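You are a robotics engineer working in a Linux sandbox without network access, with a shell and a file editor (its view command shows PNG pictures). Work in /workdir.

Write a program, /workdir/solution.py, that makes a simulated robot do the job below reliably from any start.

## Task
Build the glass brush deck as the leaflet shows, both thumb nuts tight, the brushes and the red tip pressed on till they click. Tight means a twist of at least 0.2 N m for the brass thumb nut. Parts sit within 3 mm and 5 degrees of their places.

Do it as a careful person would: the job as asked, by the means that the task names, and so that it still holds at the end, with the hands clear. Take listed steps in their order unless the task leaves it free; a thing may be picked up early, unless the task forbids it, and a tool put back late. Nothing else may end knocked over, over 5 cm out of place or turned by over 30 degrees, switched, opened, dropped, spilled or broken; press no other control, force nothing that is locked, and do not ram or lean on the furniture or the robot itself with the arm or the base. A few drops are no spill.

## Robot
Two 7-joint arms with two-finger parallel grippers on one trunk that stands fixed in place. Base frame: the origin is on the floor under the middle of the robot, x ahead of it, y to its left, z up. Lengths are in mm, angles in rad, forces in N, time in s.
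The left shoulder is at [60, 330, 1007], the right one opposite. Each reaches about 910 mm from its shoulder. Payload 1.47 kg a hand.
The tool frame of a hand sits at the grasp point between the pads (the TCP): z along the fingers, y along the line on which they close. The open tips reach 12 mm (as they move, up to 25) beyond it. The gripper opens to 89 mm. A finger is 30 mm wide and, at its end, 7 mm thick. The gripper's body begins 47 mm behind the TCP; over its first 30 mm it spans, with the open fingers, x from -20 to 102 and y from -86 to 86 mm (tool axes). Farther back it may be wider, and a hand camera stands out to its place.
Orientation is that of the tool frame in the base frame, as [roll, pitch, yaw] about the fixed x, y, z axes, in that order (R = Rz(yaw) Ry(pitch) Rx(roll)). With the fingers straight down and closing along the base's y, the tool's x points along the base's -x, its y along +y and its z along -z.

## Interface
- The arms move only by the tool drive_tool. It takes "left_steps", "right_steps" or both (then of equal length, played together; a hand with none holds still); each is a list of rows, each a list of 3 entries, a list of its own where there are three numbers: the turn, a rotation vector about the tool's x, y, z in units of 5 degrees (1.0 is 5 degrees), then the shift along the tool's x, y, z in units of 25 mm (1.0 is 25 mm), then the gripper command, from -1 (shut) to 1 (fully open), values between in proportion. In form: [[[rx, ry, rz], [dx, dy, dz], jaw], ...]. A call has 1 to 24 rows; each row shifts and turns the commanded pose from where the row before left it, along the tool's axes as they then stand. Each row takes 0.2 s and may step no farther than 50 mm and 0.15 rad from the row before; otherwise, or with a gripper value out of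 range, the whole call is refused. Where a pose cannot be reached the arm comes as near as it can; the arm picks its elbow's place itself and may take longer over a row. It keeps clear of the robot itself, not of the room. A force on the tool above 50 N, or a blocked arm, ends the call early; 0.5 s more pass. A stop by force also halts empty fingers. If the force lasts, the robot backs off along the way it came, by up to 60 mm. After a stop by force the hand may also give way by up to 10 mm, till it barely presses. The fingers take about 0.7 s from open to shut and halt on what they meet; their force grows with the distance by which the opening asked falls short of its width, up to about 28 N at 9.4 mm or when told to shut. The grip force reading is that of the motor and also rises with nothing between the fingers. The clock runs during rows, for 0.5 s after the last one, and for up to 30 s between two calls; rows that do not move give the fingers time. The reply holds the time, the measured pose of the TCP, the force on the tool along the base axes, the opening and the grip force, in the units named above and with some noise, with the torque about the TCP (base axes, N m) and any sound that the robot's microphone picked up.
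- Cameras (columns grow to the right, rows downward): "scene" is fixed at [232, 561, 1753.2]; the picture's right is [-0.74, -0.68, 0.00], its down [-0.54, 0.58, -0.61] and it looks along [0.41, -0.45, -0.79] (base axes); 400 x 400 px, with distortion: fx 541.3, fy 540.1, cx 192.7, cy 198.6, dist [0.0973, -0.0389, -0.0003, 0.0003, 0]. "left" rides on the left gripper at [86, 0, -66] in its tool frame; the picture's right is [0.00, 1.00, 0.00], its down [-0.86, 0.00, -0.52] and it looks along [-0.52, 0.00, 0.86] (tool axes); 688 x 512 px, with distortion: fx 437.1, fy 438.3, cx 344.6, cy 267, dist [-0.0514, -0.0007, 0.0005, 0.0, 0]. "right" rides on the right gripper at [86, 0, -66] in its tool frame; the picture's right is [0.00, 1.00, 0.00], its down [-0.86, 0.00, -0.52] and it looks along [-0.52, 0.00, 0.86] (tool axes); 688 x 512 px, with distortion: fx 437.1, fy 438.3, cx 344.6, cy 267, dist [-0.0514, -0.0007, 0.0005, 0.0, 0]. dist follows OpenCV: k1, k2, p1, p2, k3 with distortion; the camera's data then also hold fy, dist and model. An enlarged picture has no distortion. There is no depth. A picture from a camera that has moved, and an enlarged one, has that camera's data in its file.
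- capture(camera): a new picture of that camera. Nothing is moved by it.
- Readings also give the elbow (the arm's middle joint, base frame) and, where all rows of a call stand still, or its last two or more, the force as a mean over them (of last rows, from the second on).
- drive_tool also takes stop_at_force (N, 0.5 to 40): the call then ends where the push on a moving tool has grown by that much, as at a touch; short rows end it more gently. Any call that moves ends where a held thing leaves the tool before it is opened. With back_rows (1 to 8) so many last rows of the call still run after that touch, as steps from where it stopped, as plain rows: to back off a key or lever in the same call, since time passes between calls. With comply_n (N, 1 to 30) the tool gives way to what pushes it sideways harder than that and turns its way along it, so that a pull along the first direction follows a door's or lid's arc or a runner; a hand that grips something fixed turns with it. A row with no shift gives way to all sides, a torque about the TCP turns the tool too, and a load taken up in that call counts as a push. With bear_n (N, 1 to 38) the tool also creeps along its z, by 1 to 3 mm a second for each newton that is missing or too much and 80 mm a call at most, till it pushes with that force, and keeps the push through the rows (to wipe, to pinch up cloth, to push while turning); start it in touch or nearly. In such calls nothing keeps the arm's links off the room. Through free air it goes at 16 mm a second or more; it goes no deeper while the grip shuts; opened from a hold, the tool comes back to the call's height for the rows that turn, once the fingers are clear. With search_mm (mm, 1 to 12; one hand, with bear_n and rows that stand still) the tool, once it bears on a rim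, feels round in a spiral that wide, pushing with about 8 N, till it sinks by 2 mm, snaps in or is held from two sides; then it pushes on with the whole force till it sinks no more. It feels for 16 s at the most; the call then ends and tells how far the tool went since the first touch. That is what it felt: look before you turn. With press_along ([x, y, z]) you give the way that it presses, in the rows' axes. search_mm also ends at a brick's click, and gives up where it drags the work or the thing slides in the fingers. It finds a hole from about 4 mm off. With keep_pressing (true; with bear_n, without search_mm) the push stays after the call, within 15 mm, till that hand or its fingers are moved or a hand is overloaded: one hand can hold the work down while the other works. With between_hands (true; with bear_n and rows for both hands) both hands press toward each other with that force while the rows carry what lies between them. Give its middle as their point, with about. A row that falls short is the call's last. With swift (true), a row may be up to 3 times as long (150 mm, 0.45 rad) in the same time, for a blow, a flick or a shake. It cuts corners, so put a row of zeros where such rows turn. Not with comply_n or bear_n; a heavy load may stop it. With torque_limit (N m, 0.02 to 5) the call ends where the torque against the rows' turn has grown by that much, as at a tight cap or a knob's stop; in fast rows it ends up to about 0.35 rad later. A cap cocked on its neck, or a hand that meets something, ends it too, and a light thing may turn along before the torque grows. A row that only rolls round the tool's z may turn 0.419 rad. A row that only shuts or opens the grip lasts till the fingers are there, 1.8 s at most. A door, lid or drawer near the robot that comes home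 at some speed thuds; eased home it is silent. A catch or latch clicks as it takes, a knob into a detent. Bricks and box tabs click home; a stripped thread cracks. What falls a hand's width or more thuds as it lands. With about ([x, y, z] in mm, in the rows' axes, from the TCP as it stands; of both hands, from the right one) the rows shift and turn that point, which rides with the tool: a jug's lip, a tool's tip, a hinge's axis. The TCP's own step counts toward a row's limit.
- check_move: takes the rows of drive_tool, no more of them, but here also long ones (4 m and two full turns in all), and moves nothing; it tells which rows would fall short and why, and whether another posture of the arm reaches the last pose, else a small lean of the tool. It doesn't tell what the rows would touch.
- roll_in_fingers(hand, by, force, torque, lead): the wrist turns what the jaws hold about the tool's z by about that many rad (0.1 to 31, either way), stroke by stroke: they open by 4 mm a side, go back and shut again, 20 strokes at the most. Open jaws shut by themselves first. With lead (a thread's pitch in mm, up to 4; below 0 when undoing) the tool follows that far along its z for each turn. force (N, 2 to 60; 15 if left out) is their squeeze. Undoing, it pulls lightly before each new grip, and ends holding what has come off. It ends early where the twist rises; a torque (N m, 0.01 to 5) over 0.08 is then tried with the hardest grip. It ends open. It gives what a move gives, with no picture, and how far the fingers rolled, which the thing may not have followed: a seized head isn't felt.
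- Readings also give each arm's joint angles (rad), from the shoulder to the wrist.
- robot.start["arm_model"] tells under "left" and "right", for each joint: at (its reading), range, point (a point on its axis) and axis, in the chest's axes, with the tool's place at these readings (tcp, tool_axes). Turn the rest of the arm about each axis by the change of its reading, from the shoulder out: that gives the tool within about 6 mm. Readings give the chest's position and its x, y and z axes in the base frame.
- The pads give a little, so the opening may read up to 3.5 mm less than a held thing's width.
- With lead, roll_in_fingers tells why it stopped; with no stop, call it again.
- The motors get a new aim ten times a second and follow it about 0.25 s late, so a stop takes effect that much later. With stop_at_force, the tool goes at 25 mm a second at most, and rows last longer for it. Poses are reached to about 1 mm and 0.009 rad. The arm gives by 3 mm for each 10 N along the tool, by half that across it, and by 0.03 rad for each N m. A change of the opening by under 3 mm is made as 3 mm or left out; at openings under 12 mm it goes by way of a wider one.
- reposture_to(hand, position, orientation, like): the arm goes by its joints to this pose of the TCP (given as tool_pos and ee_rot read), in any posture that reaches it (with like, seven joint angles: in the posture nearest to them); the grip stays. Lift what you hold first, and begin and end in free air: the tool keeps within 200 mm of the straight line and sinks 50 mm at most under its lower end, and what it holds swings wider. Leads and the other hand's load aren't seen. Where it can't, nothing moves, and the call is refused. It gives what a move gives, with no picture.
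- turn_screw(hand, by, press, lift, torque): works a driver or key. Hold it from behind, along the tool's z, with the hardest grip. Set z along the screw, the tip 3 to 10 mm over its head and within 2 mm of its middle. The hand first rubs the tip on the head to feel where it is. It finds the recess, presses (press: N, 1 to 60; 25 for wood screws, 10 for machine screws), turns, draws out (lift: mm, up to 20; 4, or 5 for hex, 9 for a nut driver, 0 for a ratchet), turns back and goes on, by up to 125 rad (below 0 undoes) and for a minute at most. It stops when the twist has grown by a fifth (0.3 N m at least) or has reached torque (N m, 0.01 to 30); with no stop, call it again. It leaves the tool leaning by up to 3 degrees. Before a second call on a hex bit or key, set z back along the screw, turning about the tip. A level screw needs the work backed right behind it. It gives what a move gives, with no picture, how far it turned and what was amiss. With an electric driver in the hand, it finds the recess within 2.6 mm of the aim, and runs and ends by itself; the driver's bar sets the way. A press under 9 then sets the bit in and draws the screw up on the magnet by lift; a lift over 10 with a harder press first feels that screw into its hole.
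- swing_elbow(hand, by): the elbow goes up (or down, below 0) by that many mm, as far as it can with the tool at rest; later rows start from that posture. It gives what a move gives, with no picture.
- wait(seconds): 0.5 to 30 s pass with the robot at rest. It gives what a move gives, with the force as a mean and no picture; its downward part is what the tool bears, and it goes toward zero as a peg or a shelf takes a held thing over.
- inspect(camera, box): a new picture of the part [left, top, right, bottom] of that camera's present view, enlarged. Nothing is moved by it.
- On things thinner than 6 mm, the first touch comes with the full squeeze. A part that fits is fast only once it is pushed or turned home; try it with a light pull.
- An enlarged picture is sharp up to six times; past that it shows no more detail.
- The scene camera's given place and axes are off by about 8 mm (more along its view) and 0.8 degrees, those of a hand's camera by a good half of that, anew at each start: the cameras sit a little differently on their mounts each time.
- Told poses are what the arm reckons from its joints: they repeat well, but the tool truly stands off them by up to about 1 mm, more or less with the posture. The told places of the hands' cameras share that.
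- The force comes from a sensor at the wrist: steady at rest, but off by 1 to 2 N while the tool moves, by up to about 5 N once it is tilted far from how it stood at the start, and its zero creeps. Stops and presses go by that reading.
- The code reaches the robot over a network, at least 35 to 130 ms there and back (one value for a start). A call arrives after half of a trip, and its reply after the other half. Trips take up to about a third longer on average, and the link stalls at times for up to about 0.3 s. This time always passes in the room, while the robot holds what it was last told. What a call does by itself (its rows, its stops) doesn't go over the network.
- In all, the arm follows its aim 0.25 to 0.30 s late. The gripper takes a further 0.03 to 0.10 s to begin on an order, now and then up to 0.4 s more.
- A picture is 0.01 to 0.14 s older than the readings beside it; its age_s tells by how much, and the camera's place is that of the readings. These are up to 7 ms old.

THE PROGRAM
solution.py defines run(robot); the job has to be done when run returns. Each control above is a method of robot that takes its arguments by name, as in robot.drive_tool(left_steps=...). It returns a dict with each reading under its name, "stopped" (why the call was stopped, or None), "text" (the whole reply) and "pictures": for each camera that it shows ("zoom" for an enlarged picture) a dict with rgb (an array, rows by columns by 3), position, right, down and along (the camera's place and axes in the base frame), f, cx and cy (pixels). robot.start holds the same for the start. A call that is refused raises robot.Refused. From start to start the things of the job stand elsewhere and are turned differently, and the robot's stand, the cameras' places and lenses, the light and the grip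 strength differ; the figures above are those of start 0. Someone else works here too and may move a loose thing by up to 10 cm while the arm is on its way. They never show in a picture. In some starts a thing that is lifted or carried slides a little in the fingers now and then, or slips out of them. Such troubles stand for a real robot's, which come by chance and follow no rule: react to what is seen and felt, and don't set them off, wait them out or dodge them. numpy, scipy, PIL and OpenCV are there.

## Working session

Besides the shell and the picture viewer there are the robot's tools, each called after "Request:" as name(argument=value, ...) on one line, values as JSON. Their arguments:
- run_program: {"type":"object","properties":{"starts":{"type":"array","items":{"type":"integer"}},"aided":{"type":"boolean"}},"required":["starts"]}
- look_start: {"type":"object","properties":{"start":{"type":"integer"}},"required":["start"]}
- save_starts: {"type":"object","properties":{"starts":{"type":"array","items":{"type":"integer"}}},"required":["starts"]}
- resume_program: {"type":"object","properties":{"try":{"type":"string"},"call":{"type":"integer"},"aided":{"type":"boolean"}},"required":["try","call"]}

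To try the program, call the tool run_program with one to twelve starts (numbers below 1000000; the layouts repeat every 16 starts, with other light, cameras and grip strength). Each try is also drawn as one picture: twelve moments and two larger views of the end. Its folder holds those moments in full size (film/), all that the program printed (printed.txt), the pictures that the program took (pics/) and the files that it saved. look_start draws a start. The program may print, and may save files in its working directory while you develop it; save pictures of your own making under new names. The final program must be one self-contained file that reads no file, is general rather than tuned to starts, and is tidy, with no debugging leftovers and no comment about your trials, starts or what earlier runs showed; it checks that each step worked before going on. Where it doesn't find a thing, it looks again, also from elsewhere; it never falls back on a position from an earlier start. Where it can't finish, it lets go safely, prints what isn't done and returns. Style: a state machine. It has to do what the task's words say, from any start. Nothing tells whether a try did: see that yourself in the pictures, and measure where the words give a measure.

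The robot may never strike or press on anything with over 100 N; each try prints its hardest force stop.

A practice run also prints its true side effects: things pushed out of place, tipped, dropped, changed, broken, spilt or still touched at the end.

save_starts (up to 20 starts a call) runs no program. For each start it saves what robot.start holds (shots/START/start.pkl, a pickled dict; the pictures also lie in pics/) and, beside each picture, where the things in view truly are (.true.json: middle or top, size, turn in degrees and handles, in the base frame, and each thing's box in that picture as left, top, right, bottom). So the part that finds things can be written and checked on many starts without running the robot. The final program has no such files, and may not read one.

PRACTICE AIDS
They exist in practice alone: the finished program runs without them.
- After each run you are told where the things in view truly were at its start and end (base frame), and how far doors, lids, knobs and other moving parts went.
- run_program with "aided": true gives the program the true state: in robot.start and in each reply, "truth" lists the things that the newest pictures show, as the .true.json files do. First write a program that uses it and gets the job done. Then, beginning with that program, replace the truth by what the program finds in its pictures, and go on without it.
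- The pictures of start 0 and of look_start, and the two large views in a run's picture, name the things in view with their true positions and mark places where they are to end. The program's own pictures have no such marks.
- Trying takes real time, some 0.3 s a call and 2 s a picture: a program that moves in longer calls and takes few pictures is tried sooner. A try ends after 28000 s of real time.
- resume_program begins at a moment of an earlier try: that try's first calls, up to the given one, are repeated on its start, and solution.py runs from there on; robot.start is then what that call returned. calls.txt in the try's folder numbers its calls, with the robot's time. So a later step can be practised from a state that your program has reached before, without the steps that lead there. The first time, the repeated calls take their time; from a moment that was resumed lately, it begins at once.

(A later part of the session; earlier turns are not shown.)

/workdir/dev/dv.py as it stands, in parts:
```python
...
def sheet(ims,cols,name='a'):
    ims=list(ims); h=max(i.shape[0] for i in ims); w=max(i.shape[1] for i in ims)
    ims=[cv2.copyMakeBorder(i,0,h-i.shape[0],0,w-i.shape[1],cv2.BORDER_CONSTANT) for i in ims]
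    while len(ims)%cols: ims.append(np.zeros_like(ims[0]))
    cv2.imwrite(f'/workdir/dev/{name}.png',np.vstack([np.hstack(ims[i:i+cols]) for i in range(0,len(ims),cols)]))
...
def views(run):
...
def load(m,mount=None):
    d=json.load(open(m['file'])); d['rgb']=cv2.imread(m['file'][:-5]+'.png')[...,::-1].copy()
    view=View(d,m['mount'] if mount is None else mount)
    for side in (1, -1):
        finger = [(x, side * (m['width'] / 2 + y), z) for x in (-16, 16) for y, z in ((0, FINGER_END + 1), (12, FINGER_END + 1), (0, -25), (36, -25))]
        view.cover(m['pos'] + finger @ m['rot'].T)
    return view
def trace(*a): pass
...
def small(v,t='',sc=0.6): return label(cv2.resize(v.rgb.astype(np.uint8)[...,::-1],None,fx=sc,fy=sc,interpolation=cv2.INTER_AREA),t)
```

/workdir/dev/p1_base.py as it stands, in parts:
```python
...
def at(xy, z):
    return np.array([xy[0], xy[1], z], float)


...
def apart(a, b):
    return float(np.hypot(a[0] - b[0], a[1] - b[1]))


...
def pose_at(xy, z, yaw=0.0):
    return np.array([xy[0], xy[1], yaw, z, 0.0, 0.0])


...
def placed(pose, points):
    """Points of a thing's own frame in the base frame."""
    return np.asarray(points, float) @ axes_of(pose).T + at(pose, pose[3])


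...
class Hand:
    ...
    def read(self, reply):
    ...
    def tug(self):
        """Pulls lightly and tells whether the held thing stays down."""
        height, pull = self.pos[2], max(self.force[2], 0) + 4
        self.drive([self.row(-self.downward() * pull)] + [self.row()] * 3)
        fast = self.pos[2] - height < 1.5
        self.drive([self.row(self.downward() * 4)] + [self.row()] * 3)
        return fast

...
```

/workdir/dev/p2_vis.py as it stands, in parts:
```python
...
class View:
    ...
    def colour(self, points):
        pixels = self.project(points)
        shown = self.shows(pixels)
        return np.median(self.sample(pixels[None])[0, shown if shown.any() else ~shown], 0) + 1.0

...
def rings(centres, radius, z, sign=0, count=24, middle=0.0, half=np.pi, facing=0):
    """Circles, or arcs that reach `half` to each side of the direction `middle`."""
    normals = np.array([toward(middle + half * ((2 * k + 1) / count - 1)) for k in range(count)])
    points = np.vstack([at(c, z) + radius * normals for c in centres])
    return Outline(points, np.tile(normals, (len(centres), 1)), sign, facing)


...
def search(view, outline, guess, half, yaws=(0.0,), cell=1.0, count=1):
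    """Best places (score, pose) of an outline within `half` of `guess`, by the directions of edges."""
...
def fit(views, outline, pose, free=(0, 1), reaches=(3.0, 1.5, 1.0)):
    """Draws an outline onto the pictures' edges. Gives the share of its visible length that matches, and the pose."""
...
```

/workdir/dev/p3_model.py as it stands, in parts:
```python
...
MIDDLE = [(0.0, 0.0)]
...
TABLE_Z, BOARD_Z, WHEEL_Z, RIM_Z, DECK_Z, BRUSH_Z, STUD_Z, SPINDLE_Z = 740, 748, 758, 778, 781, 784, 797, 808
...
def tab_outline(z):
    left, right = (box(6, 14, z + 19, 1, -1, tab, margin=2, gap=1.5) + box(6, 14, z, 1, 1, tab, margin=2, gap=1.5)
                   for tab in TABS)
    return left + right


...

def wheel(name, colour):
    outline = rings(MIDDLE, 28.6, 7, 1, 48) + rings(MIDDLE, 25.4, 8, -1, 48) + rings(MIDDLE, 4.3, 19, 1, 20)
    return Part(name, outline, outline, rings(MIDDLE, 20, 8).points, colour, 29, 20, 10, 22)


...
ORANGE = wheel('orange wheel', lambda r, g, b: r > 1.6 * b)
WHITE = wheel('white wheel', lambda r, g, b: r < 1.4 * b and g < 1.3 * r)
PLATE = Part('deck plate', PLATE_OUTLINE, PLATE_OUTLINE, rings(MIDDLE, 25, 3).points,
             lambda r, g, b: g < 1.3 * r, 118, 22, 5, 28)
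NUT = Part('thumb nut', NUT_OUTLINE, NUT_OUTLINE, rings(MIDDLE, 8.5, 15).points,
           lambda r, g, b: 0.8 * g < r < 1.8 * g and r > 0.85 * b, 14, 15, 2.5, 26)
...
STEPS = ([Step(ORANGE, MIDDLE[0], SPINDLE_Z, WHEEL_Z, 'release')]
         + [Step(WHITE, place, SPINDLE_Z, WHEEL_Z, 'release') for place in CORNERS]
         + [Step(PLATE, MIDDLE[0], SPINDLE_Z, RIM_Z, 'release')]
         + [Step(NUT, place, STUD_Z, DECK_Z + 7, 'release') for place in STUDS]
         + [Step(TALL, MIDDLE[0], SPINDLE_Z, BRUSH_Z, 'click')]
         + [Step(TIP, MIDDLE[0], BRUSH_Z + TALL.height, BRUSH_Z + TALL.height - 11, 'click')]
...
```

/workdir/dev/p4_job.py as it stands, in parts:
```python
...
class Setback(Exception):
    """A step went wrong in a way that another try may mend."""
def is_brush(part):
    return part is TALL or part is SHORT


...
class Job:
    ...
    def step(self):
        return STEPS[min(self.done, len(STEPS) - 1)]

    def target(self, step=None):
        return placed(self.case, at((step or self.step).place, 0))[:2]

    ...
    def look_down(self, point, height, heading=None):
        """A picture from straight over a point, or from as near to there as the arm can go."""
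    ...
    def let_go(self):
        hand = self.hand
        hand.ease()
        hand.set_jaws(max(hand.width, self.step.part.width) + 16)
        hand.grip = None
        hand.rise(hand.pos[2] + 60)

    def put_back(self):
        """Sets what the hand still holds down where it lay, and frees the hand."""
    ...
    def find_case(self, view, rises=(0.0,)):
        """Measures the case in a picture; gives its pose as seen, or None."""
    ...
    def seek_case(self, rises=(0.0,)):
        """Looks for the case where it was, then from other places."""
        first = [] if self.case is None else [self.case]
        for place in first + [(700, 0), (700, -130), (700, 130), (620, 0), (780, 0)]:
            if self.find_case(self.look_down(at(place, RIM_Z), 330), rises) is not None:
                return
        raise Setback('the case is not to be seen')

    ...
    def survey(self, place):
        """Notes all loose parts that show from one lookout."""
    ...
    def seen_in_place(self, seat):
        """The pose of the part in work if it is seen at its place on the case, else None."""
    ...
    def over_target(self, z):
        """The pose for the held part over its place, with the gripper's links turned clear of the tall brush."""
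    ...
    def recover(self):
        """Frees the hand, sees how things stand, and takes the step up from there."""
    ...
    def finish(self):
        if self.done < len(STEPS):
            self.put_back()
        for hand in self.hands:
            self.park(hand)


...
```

```bash
cd /workdir/dev; cat p4_job.py
```

```text
# ---------------------------------------------------------------- the job

LOOKOUTS = [(630, 290), (630, -290), (760, 290), (760, -290), (630, 100), (630, -100), (760, 100), (760, -100),
            (630, 480), (630, -480), (760, 480), (760, -480)]
CLEAR_Z = 1005.0  # a tool at this height passes over everything of the kit
TRIES = 6


class Setback(Exception):
    """A step went wrong in a way that another try may mend."""


def is_brush(part):
    return part is TALL or part is SHORT


def is_wheel(part):
    return part is ORANGE or part is WHITE


def solid(pose, radius, low, high):
    return placed(pose, (rings(MIDDLE, radius, low) + rings(MIDDLE, radius, high)).points)


def fit_standing(view, part, guess):
    """Share and pose of a round part that stands on the board or on the table."""
    pose = fit([view], part.outline, guess, (0, 1, 3))[1]
    return fit([view], part.outline, pose_at(pose, np.clip(pose[3], TABLE_Z, BOARD_Z + 6)))


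def grasp_pose(part, pose):
    """The tool's pose for taking a part whose own x points away from the arm."""
    ahead = (TABS[0][0] if part is PLATE else 0.0) - (3.0 if is_brush(part) else 7.0)
    rot = axes_of(pose) @ attitude(0)
    return placed(pose, (ahead, 0, part.pinch)) - rot @ CORNER, rot


class Job:
    """The state machine: each state is a method that returns the name of the next."""

    def __init__(self, robot):
        self.robot = robot
        self.state = 'prepare'
        self.hands = [Hand(robot, 'left'), Hand(robot, 'right')]
        self.hand = self.hands[0]
        self.case = None
        self.done = 0  # steps finished
        self.fitted = 0  # steps whose part is on the case
        self.setbacks = 0  # in the present step
        self.loose = []  # (part, pose) of what was seen lying about
        self.source = pose_at(LOOKOUTS[0], BOARD_Z)  # where the part in work lay

    def run(self):
        while self.state:
            note(self)  #dev
            try:
                self.state = getattr(self, self.state)()
            except (Setback, self.robot.Refused) as setback:
                print(f'{self.step.part.name}, {self.state}: {setback}')
                trace('SETBACK', setback)  #dev
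                self.setbacks += 1
                self.state = 'recover' if self.setbacks < TRIES else 'finish' if self.setbacks < TRIES + 2 else None
        for step in STEPS[self.done:]:
            print('not done:', step.part.name)

    @property
    def step(self):
        return STEPS[min(self.done, len(STEPS) - 1)]

    def target(self, step=None):
        return placed(self.case, at((step or self.step).place, 0))[:2]

    # ---- moving about

    def park(self, hand):
        if not hand.parked:
            hand.rise(CLEAR_Z)
            hand.reposture([520, hand.shoulder[1], 1020], attitude(0))
            hand.parked = True

    def use_hand_near(self, point):
        """Takes the arm that is nearest to a point and clears the other away."""
        self.hand, other = sorted(self.hands, key=lambda hand: apart(hand.shoulder, point))
        self.park(other)
        return self.hand

    def standing(self):
        """All parts whose place is known, as (part, pose)."""
        return [(step.part, pose_at(self.target(step), step.seat)) for step in STEPS[:self.fitted]] + self.loose

    def posts(self):
        return [(part, pose) for part, pose in self.standing() if is_brush(part)]

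    def clearance(self, pos, rot):
        """How far the gripper at a pose stays from the parts and the case, all taken as upright cylinders."""
        cylinders = [(*pose[:2], part.radius, pose[3] + part.height) for part, pose in self.standing()
                     if part is not PLATE]
        if self.case is not None:
            cylinders += [(*placed(self.case, (x, y, 0))[:2], radius, top) for x, y, radius, top in CASE_BULK]
        points = pos + self.hand.shape() @ rot.T
        return min((np.maximum(np.hypot(points[:, 0] - x, points[:, 1] - y) - radius, points[:, 2] - top).min()
                    for x, y, radius, top in cylinders), default=np.inf)

    def travel(self, pos, rot):
        """Takes the empty hand to a pose, over whatever stands in between."""
        hand = self.hand
        spin = turn_between(hand.rot, rot)
        if any(self.clearance(hand.pos + share * (pos - hand.pos), hand.rot @ turn(share * spin)) < 12
               for share in np.linspace(0, 1, 3 + int(apart(hand.pos, pos) / 15))[1:-1]):
            tops = [SPINDLE_Z] + [pose[3] + part.height + 13 for part, pose in self.posts()
                                  if apart(pose, hand.pos) + apart(pose, pos) < apart(hand.pos, pos) + 250]
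            level = max(max(tops) + 45, pos[2])
            hand.rise(level)
            hand.go(at(pos, level), rot)
        if hand.go(pos, rot):
            raise Setback('the arm was stopped on its way')

    def look_down(self, point, height, heading=None):
        """A picture from straight over a point, or from as near to there as the arm can go."""
        hand = self.hand
        bearing = hand.bearing(point)
        point = point - toward(bearing) * max(0.0, apart(point, hand.shoulder) - LEANING_REACH + 20)
        pos, rot = hand.viewpoint(point, height, bearing if heading is None else heading)
        while self.clearance(pos, rot) < 12:
            pos[2] += 10
        self.travel(pos, rot)
        return hand.look()

    def convey(self, goal):
        """Takes the held part over a pose, low and round the standing brushes."""
        hand, step = self.hand, self.step
        posts = [pose for _, pose in self.posts() if apart(pose, goal) > 1]
        level = max(step.entry, SPINDLE_Z) + 14
        way = route(hand.held(), goal, posts, hand.shoulder)
        if way is None:
            way, level = [goal], max(pose[3] + part.height for part, pose in self.posts()) + 25
        hand.go(hand.pos + UP * (level - hand.held()[3]), step=25)
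        for corner in way:
            self.check_grip()
            hand.bring(pose_at(corner, level, goal[2] if apart(corner, goal) < 1 else hand.bearing(corner)), step=25)
        self.check_grip()

    def hover(self, pose):
        """Puts the held part exactly at a pose."""
        self.hand.bring(pose)
        self.hand.settle(at(pose, pose[3]), self.hand.grip[0])
        self.check_grip()

    def lower(self, seat, leeway):
        """Lowers the held part by feel, feeling round if it stands on a rim; tells whether it got down."""
        hand = self.hand
        for feel in (False, False, True, False):
            if feel:
                hand.press(8, search_mm=5)
            else:
                hand.go(hand.pos + UP * (seat - 2.5 - hand.held()[3]), stop_at_force=5)
            trace('lower', hand.held(), seat, hand.force)  #dev
            self.check_grip()
            if hand.held()[3] < seat + leeway:
                return True
        return False

    def let_go(self):
        hand = self.hand
        hand.ease()
        hand.set_jaws(max(hand.width, self.step.part.width) + 16)
        hand.grip = None
        hand.rise(hand.pos[2] + 60)

    def put_back(self):
        """Sets what the hand still holds down where it lay, and frees the hand."""
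        hand = self.hand
        if hand.grip and self.grip_is_good():
            hand.ease()
            self.convey(self.source)
            self.hover(pose_at(self.source, self.source[3] + 20, self.source[2]))
            self.lower(self.source[3], 6)
        self.let_go()

    # ---- finding things

    def find_case(self, view, rises=(0.0,)):
        """Measures the case in a picture; gives its pose as seen, or None."""
        parts = [step.part.name for step in STEPS[:self.fitted]]
        outline = BOLTED_CASE if self.done >= 8 else SHUT_CASE if PLATE.name in parts else OPEN_CASE
        least = 0.6 if outline is OPEN_CASE else 0.45
        view = View(view.picture, self.hand.mount, view.clear.copy())
        for part, pose in self.posts():
            view.cover(solid(pose, part.radius + 2, 15, part.height - 15))
            view.cover(solid(pose, 15, 0, part.height + 13 * (part is TALL)))
        share, pose = (0.0, None) if self.case is None else pin_down(view, outline, self.case, rises)
        if share < least:
            least += 0.12  # away from where it was, it takes a better match
            rough = search(view, outline, pose_at(view.pos, 0), 170, ALL_YAWS, 2.0)[0][1]
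            share, pose = pin_down(view, outline, rough, rises)
        trace('case', share, pose)  #dev
        if share < least:
            return None
        yaw = 0.0 if self.case is None else self.case[2]
        pose[2] = yaw + wrap(pose[2] - yaw, np.pi)
        self.case = pose_at(pose, 0, pose[2])
        return pose

    def seek_case(self, rises=(0.0,)):
        """Looks for the case where it was, then from other places."""
        first = [] if self.case is None else [self.case]
        for place in first + [(700, 0), (700, -130), (700, 130), (620, 0), (780, 0)]:
            if self.find_case(self.look_down(at(place, RIM_Z), 330), rises) is not None:
                return
        raise Setback('the case is not to be seen')

    def on_case(self, point):
        return bool(np.all(np.abs((at(point, 0) - at(self.case, 0)) @ axes_of(self.case)) < (82, 94, 1)))

    def spot(self, view, part, guess, half):
        """The loose parts of one kind that a picture shows near `guess`."""
        if part is PLATE:
            rough = search(view, part.outline, pose_at(guess, BOARD_Z + 6), half, ALL_YAWS, 2.0)[0][1]
            matches = [pin_down(view, part.outline, rough, (-14, -10, -6, -2, 2))]
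        else:
            hits = search(view, part.outline, pose_at(guess, BOARD_Z), half, count=2 + int(half / 25))
            matches = [fit_standing(view, part, pose) for score, pose in hits if score > 0.3]
        for share, pose in matches:  #dev
            trace('  spot ' + part.name, share, pose, view.colour(placed(pose, part.patch))) if half < 100 and share > 0.5 else 0  #dev
        return [pose for share, pose in matches
                if share > 0.6 and part.colour(*view.colour(placed(pose, part.patch))) and not self.on_case(pose)]

    def survey(self, place):
        """Notes all loose parts that show from one lookout."""
        self.use_hand_near(place).opening = FULL_OPENING
        view = self.look_down(at(place, BOARD_Z), 350, 0.0)
        for part in {step.part.name: step.part for step in STEPS[self.fitted:]}.values():
            for pose in self.spot(view, part, place, 240):
                self.forget(part, pose)
                self.loose.append((part, pose))
        trace('survey', *[f'{p.name.split()[-2]}{q[[0, 1, 3]].round()}' for p, q in self.loose])  #dev

    def forget(self, part, pose):
        self.loose = [(p, q) for p, q in self.loose if p is not part or apart(q, pose) > part.radius + 5]

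    def pick_out(self, guess):
        """Measures the part in work from two sides; tells whether it is where it was noted."""
        part, hand = self.step.part, self.use_hand_near(guess)
        hand.opening = part.width + 18
        top, height = at(guess, guess[3] + part.height), 220 if part is PLATE else 170
        bearing = hand.bearing(guess)
        views = [self.look_down(top + aside * toward(bearing + np.pi / 2), height, bearing) for aside in (60, 0)]
        self.forget(part, guess)
        free = range(6) if part is PLATE else (0, 1, 3, 4, 5) if is_wheel(part) else (0, 1, 3)
        share, pose = best_of([(0.0, None)] + [fit(views, part.outline, rough, free)
                                               for rough in self.spot(views[1], part, guess, 25)])
        trace('picked', share, pose)  #dev
        if share < 0.55:
            return False
        if np.hypot(*pose[4:]) < 0.04:
            pose[4:] = 0
        for level in (BOARD_Z, TABLE_Z):
            if abs(pose[3] - level) < 3:
                pose[3] = level
        self.source = self.free_side(pose)
        return True

    def free_side(self, pose):
        """The part's pose with its x turned to the way from which the fingers come at it most freely."""
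        part, bearing = self.step.part, self.hand.bearing(pose)
        if part is PLATE:
            return np.r_[pose[:2], bearing + wrap(pose[2] - bearing, np.pi), pose[3:]]
        choices = [np.r_[pose[:2], bearing + swing, pose[3:]] for swing in np.linspace(-1.6, 1.6, 17)]
        return max(choices, key=lambda c: min(self.clearance(*grasp_pose(part, c)), 6) - abs(c[2] - bearing))

    def measure_grip(self, view):
        """Corrects where the part sits in the jaws, if it can be made out there."""
        hand, part = self.hand, self.step.part
        pose = hand.held()
        free = range(6) if part is PLATE else (0, 1)
        share, seen = fit([view], part.in_hand, pose, free)
        if share < 0.6:
            starts = [np.r_[shift * toward(pose[2])[:2], 0, drop, 0, 0] for shift in (-8, -4, 4, 8) for drop in (0, -4)]
            share, seen = best_of([(share + 0.05, seen)] + [fit([view], part.in_hand, pose + s, free) for s in starts])
        trace('in hand', share, seen - pose, hand.width)  #dev
        if share > 0.5:
            hand.hold(seen)

    def grip_is_good(self):
        return abs(self.hand.width - self.step.part.width) < 3.5

    def check_grip(self):
        if not self.grip_is_good():
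            raise Setback('it is not in the jaws as it should be')

    def seen_in_place(self, seat):
        """The pose of the part in work if it is seen at its place on the case, else None."""
        part = self.step.part
        for height in (170, 230):
            view = self.look_down(at(self.target(), seat + part.height), height + 50 * (part is PLATE))
            self.find_case(view)
            share, pose = fit([view], part.outline, pose_at(self.target(), seat, self.case[2]),
                              (0, 1) if is_brush(part) else (0, 1, 3))
            trace('in place', share, pose[:2] - self.target(), pose[3] - seat)  #dev
            if share > 0.5 and apart(pose, self.target()) < 3.5 and abs(pose[3] - seat) < 5:
                return pose
        return None

    def over_target(self, z):
        """The pose for the held part over its place, with the gripper's links turned clear of the tall brush."""
        target = self.target()
        yaw = self.case[2] if self.step.part is PLATE else self.hand.bearing(target)
        if self.step.part is SHORT:
            off = wrap(np.arctan2(self.case[1] - target[1], self.case[0] - target[0]) - yaw)
            if 1.7 < abs(off) < 2.5:
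                yaw += off - np.sign(off) * (1.7 if abs(off) < 2.25 else 2.5)
        return pose_at(target, z, yaw)

    # ---- states

    def prepare(self):
        """Learns how each hand's camera sits, from five views of the bare case."""
        rises = range(-12, 13, 4)
        for hand in self.hands:
            self.park(hand)
        for hand in [hand for hand in self.hands if not hand.mount.any()]:
            self.hand = hand
            self.seek_case(rises)
            bearing, views, poses = hand.bearing(self.case), [], []
            for height, aside, swing in ((340, 70, 0), (340, -70, 0), (220, 0, 0), (280, 0, 0.8), (280, 0, -0.8)):
                over = at(self.case, RIM_Z) + aside * toward(bearing + np.pi / 2) - 10 * toward(bearing)
                hand.reposture(*hand.viewpoint(over, height, bearing + swing))
                hand.drive([hand.row()])
                views.append(hand.look())
                poses.append(self.find_case(views[-1], rises))
                if poses[-1] is None:
                    raise Setback('lost sight of the case')
            mount, case, _ = solve_mount(views, OPEN_CASE, poses)
            poses = [pin_down(view.remount(mount), OPEN_CASE, case)[1] for view in views]
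            mount, case, shares = solve_mount(views, OPEN_CASE, poses, mount)
            trace('mount', str([round(float(v), 5) for v in mount]), case, np.array(shares))  #dev
            if min(shares) < 0.6:
                raise Setback('the views of the case disagree')
            hand.mount, self.case = mount, case
            self.park(hand)
        self.setbacks = 0
        for place in LOOKOUTS[:2]:
            self.survey(place)
        return 'find'

    def find(self):
        """Gets a close view of a part of the kind that is needed next."""
        part, tried = self.step.part, []
        lookouts = sorted(LOOKOUTS, key=lambda place: apart(place, self.source))
        while True:
            known = [pose for kind, pose in self.loose if kind is part and all(apart(pose, t) > 10 for t in tried)]
            if known:
                tried.append(min(known, key=lambda pose: apart(pose, self.case)))
                if self.pick_out(tried[-1]):
                    return 'grasp'
                self.survey(tried[-1])
            elif lookouts:
                self.survey(lookouts.pop(0))
            else:
                raise Setback('none is to be seen')

    def grasp(self):
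        hand, part = self.hand, self.step.part
        pos, rot = grasp_pose(part, self.source)
        above = pos + UP * (part.height - part.pinch + 6)
        self.travel(above, rot)
        hand.settle(above)
        share, pose = fit([hand.look()], part.outline, self.source, (0, 1, 2) if part is PLATE else (0, 1))
        trace('hover', share, pose - self.source)  #dev
        if share < 0.45 or apart(pose, self.source) > 3:
            raise Setback('it is no longer where it was seen')
        hand.go(pos, stop_at_force=6)
        if hand.pos[2] > pos[2] + 4:
            raise Setback('the fingers met something')
        hand.set_jaws(0)
        self.check_grip()
        hand.hold(self.source)
        hand.sounds = ''
        self.measure_grip(hand.look())
        return 'click' if self.fitted > self.done else 'carry'

    def carry(self):
        """Brings the part over its place, measuring both the part in the jaws and the case below."""
        hand, step = self.hand, self.step
        for _ in range(3):
            self.convey(self.over_target(step.entry))
            view = hand.look()
            self.measure_grip(view)
            if step.part is not PLATE:
                view.cover(solid(hand.held(), step.part.radius + 1, 0, 0.85 * step.part.height))
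                self.find_case(view)
            if apart(hand.held(), self.target()) < 15:
                return 'insert'
        raise Setback('the case does not stay put')

    def insert(self):
        step = self.step
        self.hover(self.over_target(step.entry + 4))
        if not self.lower(step.seat, min(0.45 * (step.entry - step.seat), 8)):
            raise Setback('it does not go on')
        return step.finish

    def click(self):
        hand = self.hand
        for force in (16, 24, 33):
            if 'snap' not in hand.sounds and hand.held()[3] > self.step.seat - 8:
                hand.press(force)
                trace('press', force, hand.held(), hand.force, hand.sounds)  #dev
        hand.ease()
        trace('eased', hand.held(), hand.force)  #dev
        if 'snap' not in hand.sounds and not hand.tug():
            self.fitted = self.done
            raise Setback('it does not click')
        return 'release'

    def release(self):
        self.let_go()
        self.fitted = self.done + 1
        if self.seen_in_place(self.step.seat) is None:
            self.fitted = self.done
            raise Setback('it is not seen in its place')
        return 'tighten' if self.step.part is NUT else 'advance'

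    def tighten(self):
        """Runs the nut down with upright fingers until the twist is felt, then snugs it."""
        hand = self.use_hand_near(self.target())
        hand.opening = NUT.width + 12
        view = self.look_down(at(self.target(), STUD_Z), 170)
        self.find_case(view)
        share, nut = fit([view], NUT.outline, pose_at(self.target(), self.step.seat))
        trace('nut', share, nut[:2] - self.target())  #dev
        bearing = hand.bearing(nut)
        lean = max(0.0, apart(nut, hand.shoulder) - UPRIGHT_REACH) / REACH_PER_LEAN
        rot = turn(lean * toward(bearing - np.pi / 2)) @ attitude(bearing + 1.7, 0)
        down = rot[:, 2] / -rot[2, 2]

        def tool_at(room):
            return at(nut, DECK_Z + 8) + down * (8 - room - 28 * lean) - rot[:, 2] * FINGER_END

        above = tool_at(95) - 25 * toward(bearing)
        hand.reposture(above, rot)
        hand.go(tool_at(30), rot)
        hand.settle(tool_at(30))
        hand.go(tool_at(2.5), stop_at_force=6)
        tight = False
        for _ in range(24):
            tight = hand.roll(2.6, force=20, torque=0.28, lead=1.0)
            if hand.width < NUT.width - 4:
                raise Setback('the nut is not between the jaws')
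            hand.go(hand.pos + down * (hand.pos[2] - tool_at(2.5)[2]), rot)
            if tight:
                trace('tight', lean, _, hand.pos)  #dev
                hand.roll(1.2, force=28, torque=0.5)
                break
        hand.go(hand.pos - down * 35)
        hand.go(above)
        hand.reposture(*hand.viewpoint(at(nut, STUD_Z), 210, bearing))
        if not tight or self.seen_in_place(DECK_Z) is None:
            raise Setback('the nut is not down tight')
        return 'advance'

    def advance(self):
        self.done, self.setbacks = self.done + 1, 0
        return 'find' if self.done < len(STEPS) else 'finish'

    def recover(self):
        """Frees the hand, sees how things stand, and takes the step up from there."""
        lost_at = self.hand.pos
        self.put_back()
        if not all(hand.mount.any() for hand in self.hands):
            return 'prepare'
        self.seek_case()
        if self.fitted > self.done and self.step.part is NUT:
            return 'tighten'
        self.fitted = self.done
        self.survey(lost_at)
        return 'find'

    def finish(self):
        if self.done < len(STEPS):
            self.put_back()
        for hand in self.hands:
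            self.park(hand)


def run(robot):
    Job(robot).run()
```

```bash
cd /workdir/dev; cat x_dev.py dv.py x17.py
```

```text
import pickle, time, copy
np.set_printoptions(suppress=True, precision=2, linewidth=200)
_log = open('log.txt', 'w')
_ctx = {'state': '', 'job': None, 'n': 0, 't': 0, 'views': [], 'snaps': {}}
_PARTS = {s.part.name: s.part for s in STEPS}
def trace(*a):
    s = ' '.join(f'{x:.2f}' if isinstance(x, (float, np.floating)) else str(x) for x in a)
    _log.write(f"{_ctx['t']:.0f} #{_ctx['n']} [{_ctx['job'].done if _ctx['job'] else ''}{_ctx['state']}] {s}\n"); _log.flush()
def note(job):
    _ctx['state'], _ctx['job'] = job.state, job
    snap = {k: v for k, v in vars(job).items() if k not in ('robot', 'hands', 'hand', 'loose')}
    snap['loose'] = [(p.name, q) for p, q in job.loose]; snap['hand'] = job.hands.index(job.hand)
    snap['hands'] = [{k: v for k, v in vars(h).items() if k != 'robot'} for h in job.hands]
    _ctx['snaps'][_ctx['n']] = copy.deepcopy(snap)
    pickle.dump(_ctx['snaps'], open('snaps.pkl', 'wb'))
def restore(robot, folder, n):
    import glob
    snap = pickle.load(open(glob.glob(f'/workdir/runs/{folder}*')[0] + '/snaps.pkl', 'rb'))[n]
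    job = Job.__new__(Job); fresh = None
    try: fresh = Job(robot)
    except KeyError: pass
    job = fresh or job
    job.robot = robot
    hands = []
    for d in snap.pop('hands'):
        h = Hand.__new__(Hand); vars(h).update(d); h.robot = robot; hands.append(h)
    job.hands, job.hand = hands, hands[snap.pop('hand')]
    job.loose = [(_PARTS[p], q) for p, q in snap.pop('loose')]
    vars(job).update(snap); _ctx['n'] = n; _ctx['job'] = job
    return job
def watch(hand, reply):
    _ctx['n'] += reply is not hand.robot.start; _ctx['t'] = reply['t']
    s = reply.get('stopped'); odd = {k: str(v)[:90] for k, v in reply.items() if 'reach' in k or (k == 'heard' and v != 'snap') or 'short' in k}
    if s and 'as much as was asked' not in s and 'torque asked' not in s: odd['stopped'] = s[:110]
    if odd: trace('!!', hand.side, hand.pos, hand.width, odd)
def keep(hand, view):
    _ctx['n'] += 1; job = _ctx['job']
    _ctx['views'].append(dict(n=_ctx['n'], state=_ctx['state'], done=job.done, fitted=job.fitted, side=hand.side, mount=hand.mount, case=job.case, pos=hand.pos, rot=hand.rot,
                              width=hand.width, held=hand.held() if hand.grip else None, source=job.source))
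    pickle.dump(_ctx['views'], open('views.pkl', 'wb'))
import sys,glob,json,os
sys.path.insert(0,'/workdir/dev')
for _f in sorted(glob.glob('/workdir/dev/p[0-9]_*.py')): pass
exec(compile(''.join(open(f).read() for f in sorted(glob.glob('/workdir/dev/p[0-9]_*.py'))),'core','exec'))
np.set_printoptions(suppress=True,precision=2,linewidth=170)
def pics(run,kind=None):
    out=[]
    for f in sorted(glob.glob(f'/workdir/runs/{run}*/pics/*.json')):
        b=os.path.basename(f)
        if b.startswith('000') or 'true' in b or (kind and kind not in b): continue
        d=json.load(open(f)); d['rgb']=cv2.imread(f[:-5]+'.png')[...,::-1].copy(); d['name']=b[:-5]; out.append(d)
    return out
def truth(s):
    return [(t['name'],np.array(t['centre']),np.radians(t['yaw']+90)) for t in json.load(open(f'/workdir/shots/{s}/pics/000_scene.true.json'))['things']]
def draw(view,items,sc=2,crop=None):
    im=cv2.resize(view.rgb.astype(np.uint8)[...,::-1],None,fx=sc,fy=sc,interpolation=cv2.INTER_CUBIC)
    for pts,col in items:
        if pts.shape[1]==3: pts=view.project(pts)
        for u,v in pts: cv2.circle(im,(int(round((u+.5)*sc-.5)),int(round((v+.5)*sc-.5))),1 if sc>2 else 0,col,-1)
    if crop: im=im[crop[1]*sc:crop[3]*sc,crop[0]*sc:crop[2]*sc]
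    return im
def sheet(ims,cols,name='a'):
    ims=list(ims); h=max(i.shape[0] for i in ims); w=max(i.shape[1] for i in ims)
    ims=[cv2.copyMakeBorder(i,0,h-i.shape[0],0,w-i.shape[1],cv2.BORDER_CONSTANT) for i in ims]
    while len(ims)%cols: ims.append(np.zeros_like(ims[0]))
    cv2.imwrite(f'/workdir/dev/{name}.png',np.vstack([np.hstack(ims[i:i+cols]) for i in range(0,len(ims),cols)]))
import pickle
def views(run):
    d=glob.glob(f'/workdir/runs/{run}*')[0]
    meta=pickle.load(open(d+'/views.pkl','rb'))
    fs=[f for f in sorted(glob.glob(d+'/pics/*.json')) if not os.path.basename(f).startswith('000') and 'true' not in f]
    fs=fs[len(fs)-len(meta):]
    out=[]
    for m,f in zip(meta,fs):
        m=dict(m); m['file']=f; out.append(m)
    return out
def load(m,mount=None):
    d=json.load(open(m['file'])); d['rgb']=cv2.imread(m['file'][:-5]+'.png')[...,::-1].copy()
    view=View(d,m['mount'] if mount is None else mount)
    for side in (1, -1):
        finger = [(x, side * (m['width'] / 2 + y), z) for x in (-16, 16) for y, z in ((0, FINGER_END + 1), (12, FINGER_END + 1), (0, -25), (36, -25))]
        view.cover(m['pos'] + finger @ m['rot'].T)
    return view
def trace(*a): pass
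def label(im,t):
    im=np.ascontiguousarray(im); cv2.putText(im,str(t),(4,16),0,0.5,(0,255,255),1); return im
def small(v,t='',sc=0.6): return label(cv2.resize(v.rgb.astype(np.uint8)[...,::-1],None,fx=sc,fy=sc,interpolation=cv2.INTER_AREA),t)

MOVING = False
def run(robot):
    job = restore(robot, FOLDER, CALL)
    order = [0, 1, 2, 3, 4, 5, 6, 7, 9, 8, 10, 11, 12, 13]
    taken = []
    for k in order:
        job.done = k; job.fitted = 0
        part = job.step.part
        known = [pose for kind, pose in job.loose if kind is part and all(apart(pose, t) > 10 for t in taken)]
        try:
            if not known or not job.pick_out(known[0]):
                print('missed', k); continue
            taken.append(job.source); job.grasp()
        except Setback as e:
            print(k, e); job.let_go(); continue
        hand = job.hand
        hand.go(hand.pos + UP * (822 - hand.held()[3]), step=25)
        if MOVING:
            way = hand.rot.T @ np.array([0, -np.sign(hand.shoulder[1]), 0.]) * 25
            rows = [hand.row(way)] * 1; hand.opening = part.width + 14
            hand.drive(rows + [hand.row(way)] * 3)
        else:
            hand.set_jaws(part.width + 14)
        hand.grip = None
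        hand.rise(1000)
        if k in (4, 5, 9, 8, 13):
            hand.opening = 89; job.look_down(at((670, hand.shoulder[1] * 0.7), BOARD_Z), 380, 0.0)
```

```bash
cd /workdir; ls runs | tr '\n' ' '; python3 - <<'E'
import glob,re
import numpy as np
for f in sorted(glob.glob('/workdir/runs/*/log.txt')):
    for l in open(f):
        if 'in hand' in l:
            m=re.search(r'in hand (\S+) \[(.*?)\] (\S+)',l)
            if not m: continue
            v=np.array(m.group(2).split(),float)
            if np.hypot(v[0],v[1])>1.8 or (len(v)>4 and np.hypot(v[4],v[5])>0.04) or float(m.group(1))<0.5: print(f.split('/')[-2],l.strip())
E
grep -h SETBACK runs/*/log.txt | wc -l; grep SETBACK runs/*/log.txt | cut -c1-150 | tail -30
```

```text
002_start2 003_start2 004_start2 005_start2 006_start2 007_start2 008_start0 008_start1 008_start5 009_start0 009_start1 009_start5 010_start0 011_start0 012_start0 013_start0 014_start0 015_start0 016_start0 017_start0 018_start0 019_start0 020_start0 021_start0 022_start0 023_start0 023_start3 023_start9 024_start17 024_start18 024_start19 024_start20 024_start21 024_start22 024_start23 024_start24 025_start19 026_start22 027_start0 028_start22 029_start18 029_start19 030_start25 030_start26 030_start27 030_start28 030_start29 030_start30 030_start31 030_start32 030_start33 030_start34 030_start35 030_start36 031_start25 032_start26 033_start37 033_start38 034_start25 029_start18 250 #198 [6grasp] in hand 0.98 [ 4.14 -0.34  0.    0.    0.    0.  ] 26.70
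030_start26 86 #60 [0grasp] in hand 0.93 [ 0.03 -2.39  0.    0.    0.    0.  ] 22.00
030_start26 112 #81 [1grasp] in hand 0.98 [-0.27 -2.15  0.    0.    0.    0.  ] 21.60
030_start26 136 #101 [2grasp] in hand 0.97 [-0.32 -1.84  0.    0.    0.    0.  ] 22.00
030_start26 165 #125 [3grasp] in hand 0.97 [ 0.11 -3.07  0.    0.    0.    0.  ] 22.00
030_start26 195 #147 [4grasp] in hand 0.97 [ 0.2  -2.37  0.    0.    0.    0.  ] 21.60
030_start27 123 #90 [1grasp] in hand 0.97 [-0.49 -2.28  0.    0.    0.    0.  ] 21.50
030_start28 816 #372 [9grasp] in hand 0.97 [ 0.71 -1.93  0.    0.    0.    0.  ] 28.10
030_start33 88 #59 [0grasp] in hand 0.94 [ 1.19 -3.39  0.    0.    0.    0.  ] 22.00
030_start33 111 #78 [1grasp] in hand 0.93 [-0.19 -3.53  0.    0.    0.    0.  ] 21.70
030_start33 139 #102 [2grasp] in hand 0.97 [ 0.69 -3.96  0.    0.    0.    0.  ] 21.70
030_start33 166 #124 [3grasp] in hand 0.92 [ 1.19 -4.01  0.    0.    0.    0.  ] 22.00
030_start33 192 #144 [4grasp] in hand 0.84 [ 1.3 -3.3  0.   0.   0.   0. ] 21.70
030_start33 226 #170 [5grasp] in hand 0.77 [ 0.22 -2.8   0.01 -0.61 -0.   -0.  ] 27.90
030_start35 86 #59 [0grasp] in hand 0.95 [-0.31 -1.95  0.    0.    0.    0.  ] 22.00
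030_start35 114 #82 [1grasp] in hand 0.98 [-0.22 -2.54  0.    0.    0.    0.  ] 21.60
030_start35 135 #101 [2grasp] in hand 0.97 [ 0.07 -2.45  0.    0.    0.    0.  ] 22.00
030_start35 158 #120 [3grasp] in hand 0.93 [ 0.47 -2.66  0.    0.    0.    0.  ] 21.60
030_start36 113 #79 [1grasp] in hand 0.98 [0.85 1.83 0.   0.   0.   0.  ] 21.30
030_start36 161 #120 [3grasp] in hand 0.98 [0.17 1.83 0.   0.   0.   0.  ] 22.00
030_start36 219 #163 [5carry] in hand 0.78 [-2.65 -0.18  0.   -8.89  0.    0.13] 28.10
032_start26 80 #57 [0] in hand 0.93 [-0.08 -2.18  0.    0.    0.    0.  ] 22.00
032_start26 98 #72 [1] in hand 0.93 [ 0.25 -2.88  0.    0.    0.    0.  ] 22.00
032_start26 140 #110 [4] in hand 0.98 [-0.3  -1.86  0.    0.    0.    0.  ] 21.60
11
runs/029_start18/log.txt:230 #182 [6grasp] SETBACK it is no longer where it was seen
runs/030_start27/log.txt:101 #73 [1grasp] SETBACK it is no longer where it was seen
runs/030_start28/log.txt:197 #158 [4carry] SETBACK it is not in the jaws as it should be
runs/030_start33/log.txt:819 #340 [8release] SETBACK it is not seen in its place
runs/030_start33/log.txt:872 #375 [8find] SETBACK none is to be seen
runs/030_start33/log.txt:926 #409 [8find] SETBACK none is to be seen
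runs/030_start33/log.txt:991 #443 [8find] SETBACK none is to be seen
runs/030_start33/log.txt:1059 #477 [8find] SETBACK none is to be seen
runs/030_start33/log.txt:1127 #511 [8find] SETBACK none is to be seen
runs/030_start36/log.txt:976 #467 [13click] SETBACK it does not click
runs/033_start38/log.txt:845 #339 [9grasp] SETBACK it is no longer where it was seen
```

```bash
cd /workdir/dev; mkdir -p old/v3; cp p*.py old/v3/; cat > t15.py <<'E'
from dv import *
import collections
# positives and negatives for "seen in place"
res=collections.defaultdict(list)
runs=[os.path.basename(d) for d in sorted(glob.glob('/workdir/runs/029*')+glob.glob('/workdir/runs/030*')+glob.glob('/workdir/runs/033*'))]
for r in runs:
    for m in views(r):
        if m['state'] not in ('release',) : continue
        v=load(m); case=m['case']
        for k,lab in ((m['done'],'pos'),(m['done']+1,'neg')):
            if k>=len(STEPS): continue
            st=STEPS[k]; tgt=placed(case,at(st.place,0))[:2]; part=st.part
            share,pose=fit([v],part.outline,pose_at(tgt,st.seat,case[2]),(0,1) if is_brush(part) else (0,1,3))
            col=v.colour(placed(pose,part.patch))
            extra=fit([v],tab_outline(3),pose,(0,))[0] if part is PLATE else 0
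            res[part.name,lab].append([share,apart(pose,tgt),pose[3]-st.seat,part.colour(*col),extra])
for k in sorted(res):
    a=np.array(res[k],float); ok=(a[:,0]>0.5)&(a[:,1]<3.5)&(a[:,2]>-9)&(a[:,2]<5)
    print(k,len(a),'share',np.percentile(a[:,0],[0,10,50,90,100]),'ok',ok.sum(),'ok+col',(ok&(a[:,3]>0)).sum(),'dz',np.percentile(a[:,2],[0,50,100]),'tabs',np.percentile(a[:,4],[0,50,100]))
E
python3 t15.py
```

```text
('deck plate', 'neg') 16 share [0.45 0.52 0.59 0.64 0.65] ok 15 ok+col 15 dz [-0.08  1.79  2.63] tabs [0.   0.28 0.38]
('deck plate', 'pos') 16 share [0.55 0.64 0.71 0.8  0.82] ok 16 ok+col 16 dz [-0.32  0.56  1.38] tabs [0.4  0.56 0.76]
('orange wheel', 'pos') 16 share [0.78 0.8  0.82 0.84 0.85] ok 16 ok+col 16 dz [-0.18  0.21  0.5 ] tabs [0. 0. 0.]
('red tip', 'neg') 18 share [0. 0. 0. 0. 0.] ok 0 ok+col 0 dz [0.   0.   5.78] tabs [0. 0. 0.]
('red tip', 'pos') 15 share [1. 1. 1. 1. 1.] ok 15 ok+col 15 dz [1.15 2.06 3.26] tabs [0. 0. 0.]
('short blue brush', 'neg') 60 share [0. 0. 0. 0. 0.] ok 0 ok+col 0 dz [0. 0. 0.] tabs [0. 0. 0.]
('short blue brush', 'pos') 60 share [0.97 1.   1.   1.   1.  ] ok 60 ok+col 60 dz [0. 0. 0.] tabs [0. 0. 0.]
('tall black brush', 'neg') 16 share [0. 0. 0. 0. 0.] ok 0 ok+col 0 dz [0. 0. 0.] tabs [0. 0. 0.]
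('tall black brush', 'pos') 18 share [0.82 0.9  0.97 1.   1.  ] ok 18 ok+col 18 dz [0. 0. 0.] tabs [0. 0. 0.]
('thumb nut', 'neg') 32 share [0.   0.   0.   0.31 0.46] ok 0 ok+col 0 dz [-66.34   0.    13.97] tabs [0. 0. 0.]
('thumb nut', 'pos') 32 share [0.88 0.92 0.96 0.98 1.  ] ok 32 ok+col 32 dz [-1.75 -0.94  0.09] tabs [0. 0. 0.]
('white wheel', 'neg') 64 share [0.   0.   0.   0.12 0.16] ok 0 ok+col 0 dz [-13.06   0.    16.11] tabs [0. 0. 0.]
('white wheel', 'pos') 64 share [0.72 0.78 0.84 0.89 0.91] ok 64 ok+col 64 dz [0.05 0.67 1.07] tabs [0. 0. 0.]
```

```bash
cd /workdir/dev; cat > t16.py <<'E'
from dv import *
import collections
res=collections.defaultdict(list)
runs=[os.path.basename(d) for d in sorted(glob.glob('/workdir/runs/029*')+glob.glob('/workdir/runs/030*')+glob.glob('/workdir/runs/033*'))]
ims=[]
for r in runs:
    for m in views(r):
        if m['state']=='release' and m['done'] in (4,5):
            v=load(m); case=m['case']
            col=v.colour(placed(pose_at(case,RIM_Z,case[2]),PLATE.patch))
            res[m['done']].append(np.r_[col,col[0]/col[2],col[1]/col[0]])
            if len(ims)<2: ims.append(small(v,r,0.8))
        if m['state']=='grasp' and m['done']==5 and m['held'] is None:
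            v=load(m); col=v.colour(placed(m['source'],PLATE.patch)); res['board'].append(np.r_[col,col[0]/col[2],col[1]/col[0]])
for k in res: print(k, np.min(res[k],0), np.max(res[k],0))
sheet(ims,2)
E
python3 t16.py
```

```text
4 [88.68 80.65 42.78  1.51  0.91] [143.75 133.57  88.4    2.07   1.09]
board [164.78 162.26 152.82   0.99   0.95] [197.8  197.31 185.81   1.12   1.04]
5 [176.1  185.9  178.68   0.94   0.96] [226.46 230.37 222.53   1.09   1.06]
```

View /workdir/dev/a.png

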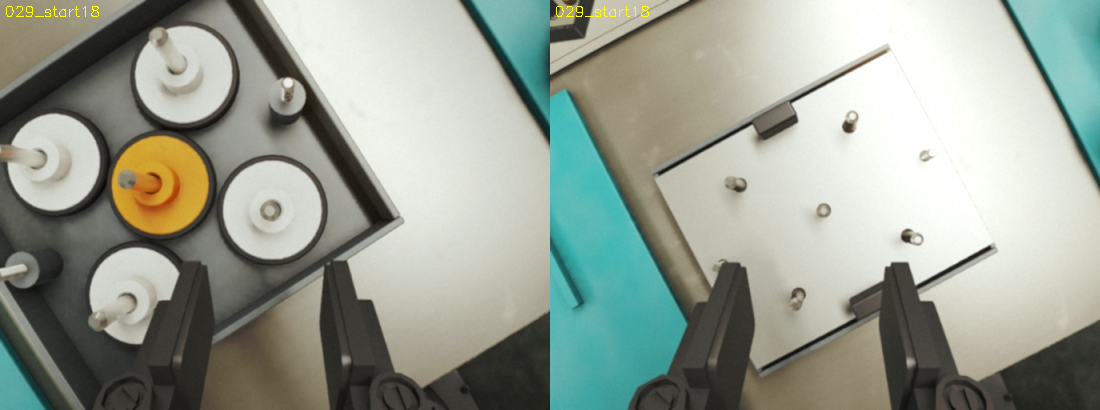

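```bash
cd /workdir/dev; python3 - <<'E'
import re
s=open('p3_model.py').read()
s=s.replace("""rings(MIDDLE, 25, 3).points,
             lambda r, g, b: g < 1.3 * r, 118, 22, 5, 28)""","""rings(MIDDLE, 19, 3).points,
             is_white, 118, 22, 5, 28)""")
s=s.replace("""WHITE = wheel('white wheel', lambda r, g, b: r < 1.4 * b and g < 1.3 * r)""","""WHITE = wheel('white wheel', is_white)""")
s=s.replace("""def wheel(name, colour):""","""def is_white(r, g, b):
    return r < 1.4 * b and g < 1.3 * r


def wheel(name, colour):""")
open('p3_model.py','w').write(s)
s=open('p4_job.py').read()
old=s[s.index("    def seen_in_place(self, seat):"):s.index("    def over_target(self, z):")]
new='''    def seen_in_place(self):
        """Looks whether the part in work is at its place on the case; gives its pose as seen, or None."""
        part, seat = self.step.part, self.step.seat
        self.fitted = self.done + 1
        for height in (170, 230):
            view = self.look_down(at(self.target(), seat + part.height), height + 50 * (part is PLATE))
            self.find_case(view)
            share, pose = fit([view], part.outline, pose_at(self.target(), seat, self.case[2]),
                              (0, 1) if is_brush(part) else (0, 1, 3))
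            trace('in place', share, pose[:2] - self.target(), pose[3] - seat, view.colour(placed(pose, part.patch)))  #dev
            if (share > 0.5 and apart(pose, self.target()) < 3.5 and -11 < pose[3] - seat < 6
                    and part.colour(*view.colour(placed(pose, part.patch)))):
                return pose
        self.fitted = self.done
        return None

'''
s=s.replace(old,new)
s=s.replace("""        if 'snap' not in hand.sounds and not hand.tug():
            self.fitted = self.done
            raise Setback('it does not click')
        return 'release'

    def release(self):
        self.let_go()
        self.fitted = self.done + 1
        if self.seen_in_place(self.step.seat) is None:
            self.fitted = self.done
            raise Setback('it is not seen in its place')
""","""        if 'snap' not in hand.sounds and not hand.tug():
            raise Setback('it does not click')
        self.let_go()
        return 'advance'

    def release(self):
        self.let_go()
        if self.seen_in_place() is None:
            raise Setback('it is not seen in its place')
""")
s=s.replace("""        if not tight or self.seen_in_place(DECK_Z) is None:
""","""        nut = self.seen_in_place()
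        if not tight or nut is None or nut[3] > DECK_Z + 3:
""")
s=s.replace("""        self.done, self.setbacks = self.done + 1, 0
""","""        self.done = self.fitted = self.done + 1
        self.setbacks = 0
""")
old=s[s.index("    def recover(self):"):s.index("    def finish(self):")]
new='''    def recover(self):
        """Frees the hand, sees how things stand, and takes the step up from there."""
        lost_at, self.fitted = self.hand.pos, self.done
        self.put_back()
        if not all(hand.mount.any() for hand in self.hands):
            return 'prepare'
        if self.seen_in_place() is None:
            self.seek_case()
            self.survey(lost_at)
            return 'find'
        if self.step.finish == 'click':
            self.source = self.over_target(self.step.seat + 2)
            self.hand.opening = self.step.part.width + 18
            return 'grasp'
        return 'tighten' if self.step.part is NUT else 'advance'

'''
s=s.replace(old,new)
open('p4_job.py','w').write(s)
E
grep -n "click" /workdir/runs/030_start36/log.txt | tail; grep -h "press\|eased" /workdir/runs/033_start3*/log.txt | head -30
```

```text
158:923 #428 [12click] eased [742.2  -54.11   0.66 783.28  -0.01   0.  ] [0.46 0.19 1.25]
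171:966 #462 [13click] press 16 [636.4   96.55   0.64 767.88   0.01  -0.01] [-0.54  0.71  9.31] 
172:968 #463 [13click] press 24 [637.7   98.2    0.64 767.6    0.02  -0.02] [ 0.12  2.19 21.86] 
173:972 #464 [13click] !! right [630.9  92.4 883.2] 17.50 {'stopped': 'stopped in row 10 (right hand): the arm was blocked; the commanded pose is now the measured one'}
174:972 #464 [13click] press 33 [638.82  98.5    0.64 767.45   0.03  -0.04] [ 1.73  3.57 30.82] 
175:973 #465 [13click] eased [644.99 102.93   0.64 791.36   0.03  -0.04] [0.07 0.38 0.31]
176:976 #467 [13click] SETBACK it does not click
193:1056 #508 [13click] press 16 [659.35 -52.28   0.43 784.56   0.01  -0.02] [-0.62  0.27 12.83] 
194:1059 #509 [13click] press 24 [661.1  -51.19   0.43 783.57   0.02  -0.04] [ 0.58  1.38 21.97] snap
195:1062 #511 [13click] eased [657.97 -52.38   0.43 783.61   0.    -0.  ] [-1.19  1.82 -0.63]
771 #329 [8click] press 16 [672.89  -5.18   0.49 784.46   0.01  -0.02] [ 0.43 -0.22 12.71] 
774 #330 [8click] press 24 [675.28  -4.05   0.48 783.31   0.02  -0.04] [ 3.11  1.64 21.18] snap
776 #332 [8click] eased [671.03  -6.04   0.49 783.51   0.    -0.  ] [0.06 1.71 0.82]
802 #352 [9click] press 16 [670.44  -6.56   0.48 904.38   0.01  -0.02] [ 0.24 -1.5  13.68] snap
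805 #354 [9click] eased [670.36  -6.77   0.48 904.7   -0.    -0.  ] [-2.83 -1.8   0.15]
832 #378 [10click] press 16 [695.44  48.67   0.54 784.82   0.01  -0.02] [ 0.84 -0.17 12.16] 
835 #379 [10click] press 24 [697.08  49.45   0.54 783.63   0.02  -0.03] [ 3.69  0.86 21.42] snap
838 #381 [10click] eased [694.66  47.98   0.54 783.49  -0.     0.  ] [0.82 0.14 0.92]
865 #403 [11click] press 16 [617.14  17.96   0.55 785.05   0.01  -0.01] [ 0.29 -0.38 13.3 ] 
868 #404 [11click] press 24 [617.97  18.36   0.55 783.73   0.01  -0.02] [ 1.23 -0.79 22.48] snap
869 #405 [11click] eased [615.42  17.06   0.55 783.66  -0.     0.01] [ 1.37  0.73 -0.58]
894 #425 [12click] press 16 [726.77 -29.36   0.24 783.24   0.01  -0.02] [ 0.77  0.38 12.59] snap
896 #427 [12click] eased [725.63 -29.42   0.24 783.22   0.    -0.  ] [-0.17  2.09  0.43]
924 #450 [13click] press 16 [648.21 -60.26   0.43 784.59   0.    -0.02] [ 0.53 -0.37 13.28] 
927 #451 [13click] press 24 [649.58 -60.27   0.43 783.67   0.01  -0.03] [ 1.09 -1.12 22.69] snap
928 #452 [13click] eased [647.06 -61.36   0.43 783.49  -0.     0.  ] [ 1.58  0.44 -0.52]
828 #326 [8click] press 16 [708.72  13.74   0.49 784.65   0.01  -0.02] [ 0.88  0.39 12.69] 
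831 #327 [8click] press 24 [710.58  15.47   0.49 783.61   0.02  -0.04] [ 2.89  1.45 20.93] snap
834 #329 [8click] eased [707.86  14.1    0.49 783.62   0.    -0.  ] [1.2  0.97 1.29]
877 #361 [9click] press 16 [707.11  12.8    0.49 904.36   0.02  -0.03] [ 2.58  0.21 12.37] 
879 #362 [9click] press 24 [707.22  12.87   0.48 903.     0.02  -0.04] [ 5.59  1.12 21.07] snap
882 #364 [9click] eased [707.34  12.7    0.48 902.85   0.    -0.01] [0.89 0.36 0.86]
911 #387 [10click] press 16 [759.39  41.73   0.49 784.67   0.01  -0.01] [ 0.92  0.26 12.93] 
913 #388 [10click] press 24 [760.75  42.49   0.49 783.67   0.02  -0.02] [ 3.62  1.92 21.14] snap
916 #390 [10click] eased [758.66  41.9    0.49 783.67  -0.     0.01] [-1.5   0.34  1.4 ]
947 #414 [11click] press 16 [679.34  66.25   0.57 784.47   0.01  -0.01] [ 1.31 -0.5  13.27] 
950 #415 [11click] press 24 [680.41  66.65   0.57 783.07   0.01  -0.02] [ 2.64 -0.04 21.71] snap
953 #417 [11click] eased [678.19  65.11   0.57 782.77  -0.     0.01] [ 1.22 -0.18 -0.8 ]
984 #441 [12click] press 16 [737.26 -37.72   0.4  784.73   0.    -0.02] [ 1.58 -0.75 12.16] 
986 #442 [12click] press 24 [738.69 -37.69   0.4  783.13   0.01  -0.04] [ 2.66 -0.82 21.54] snap
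```

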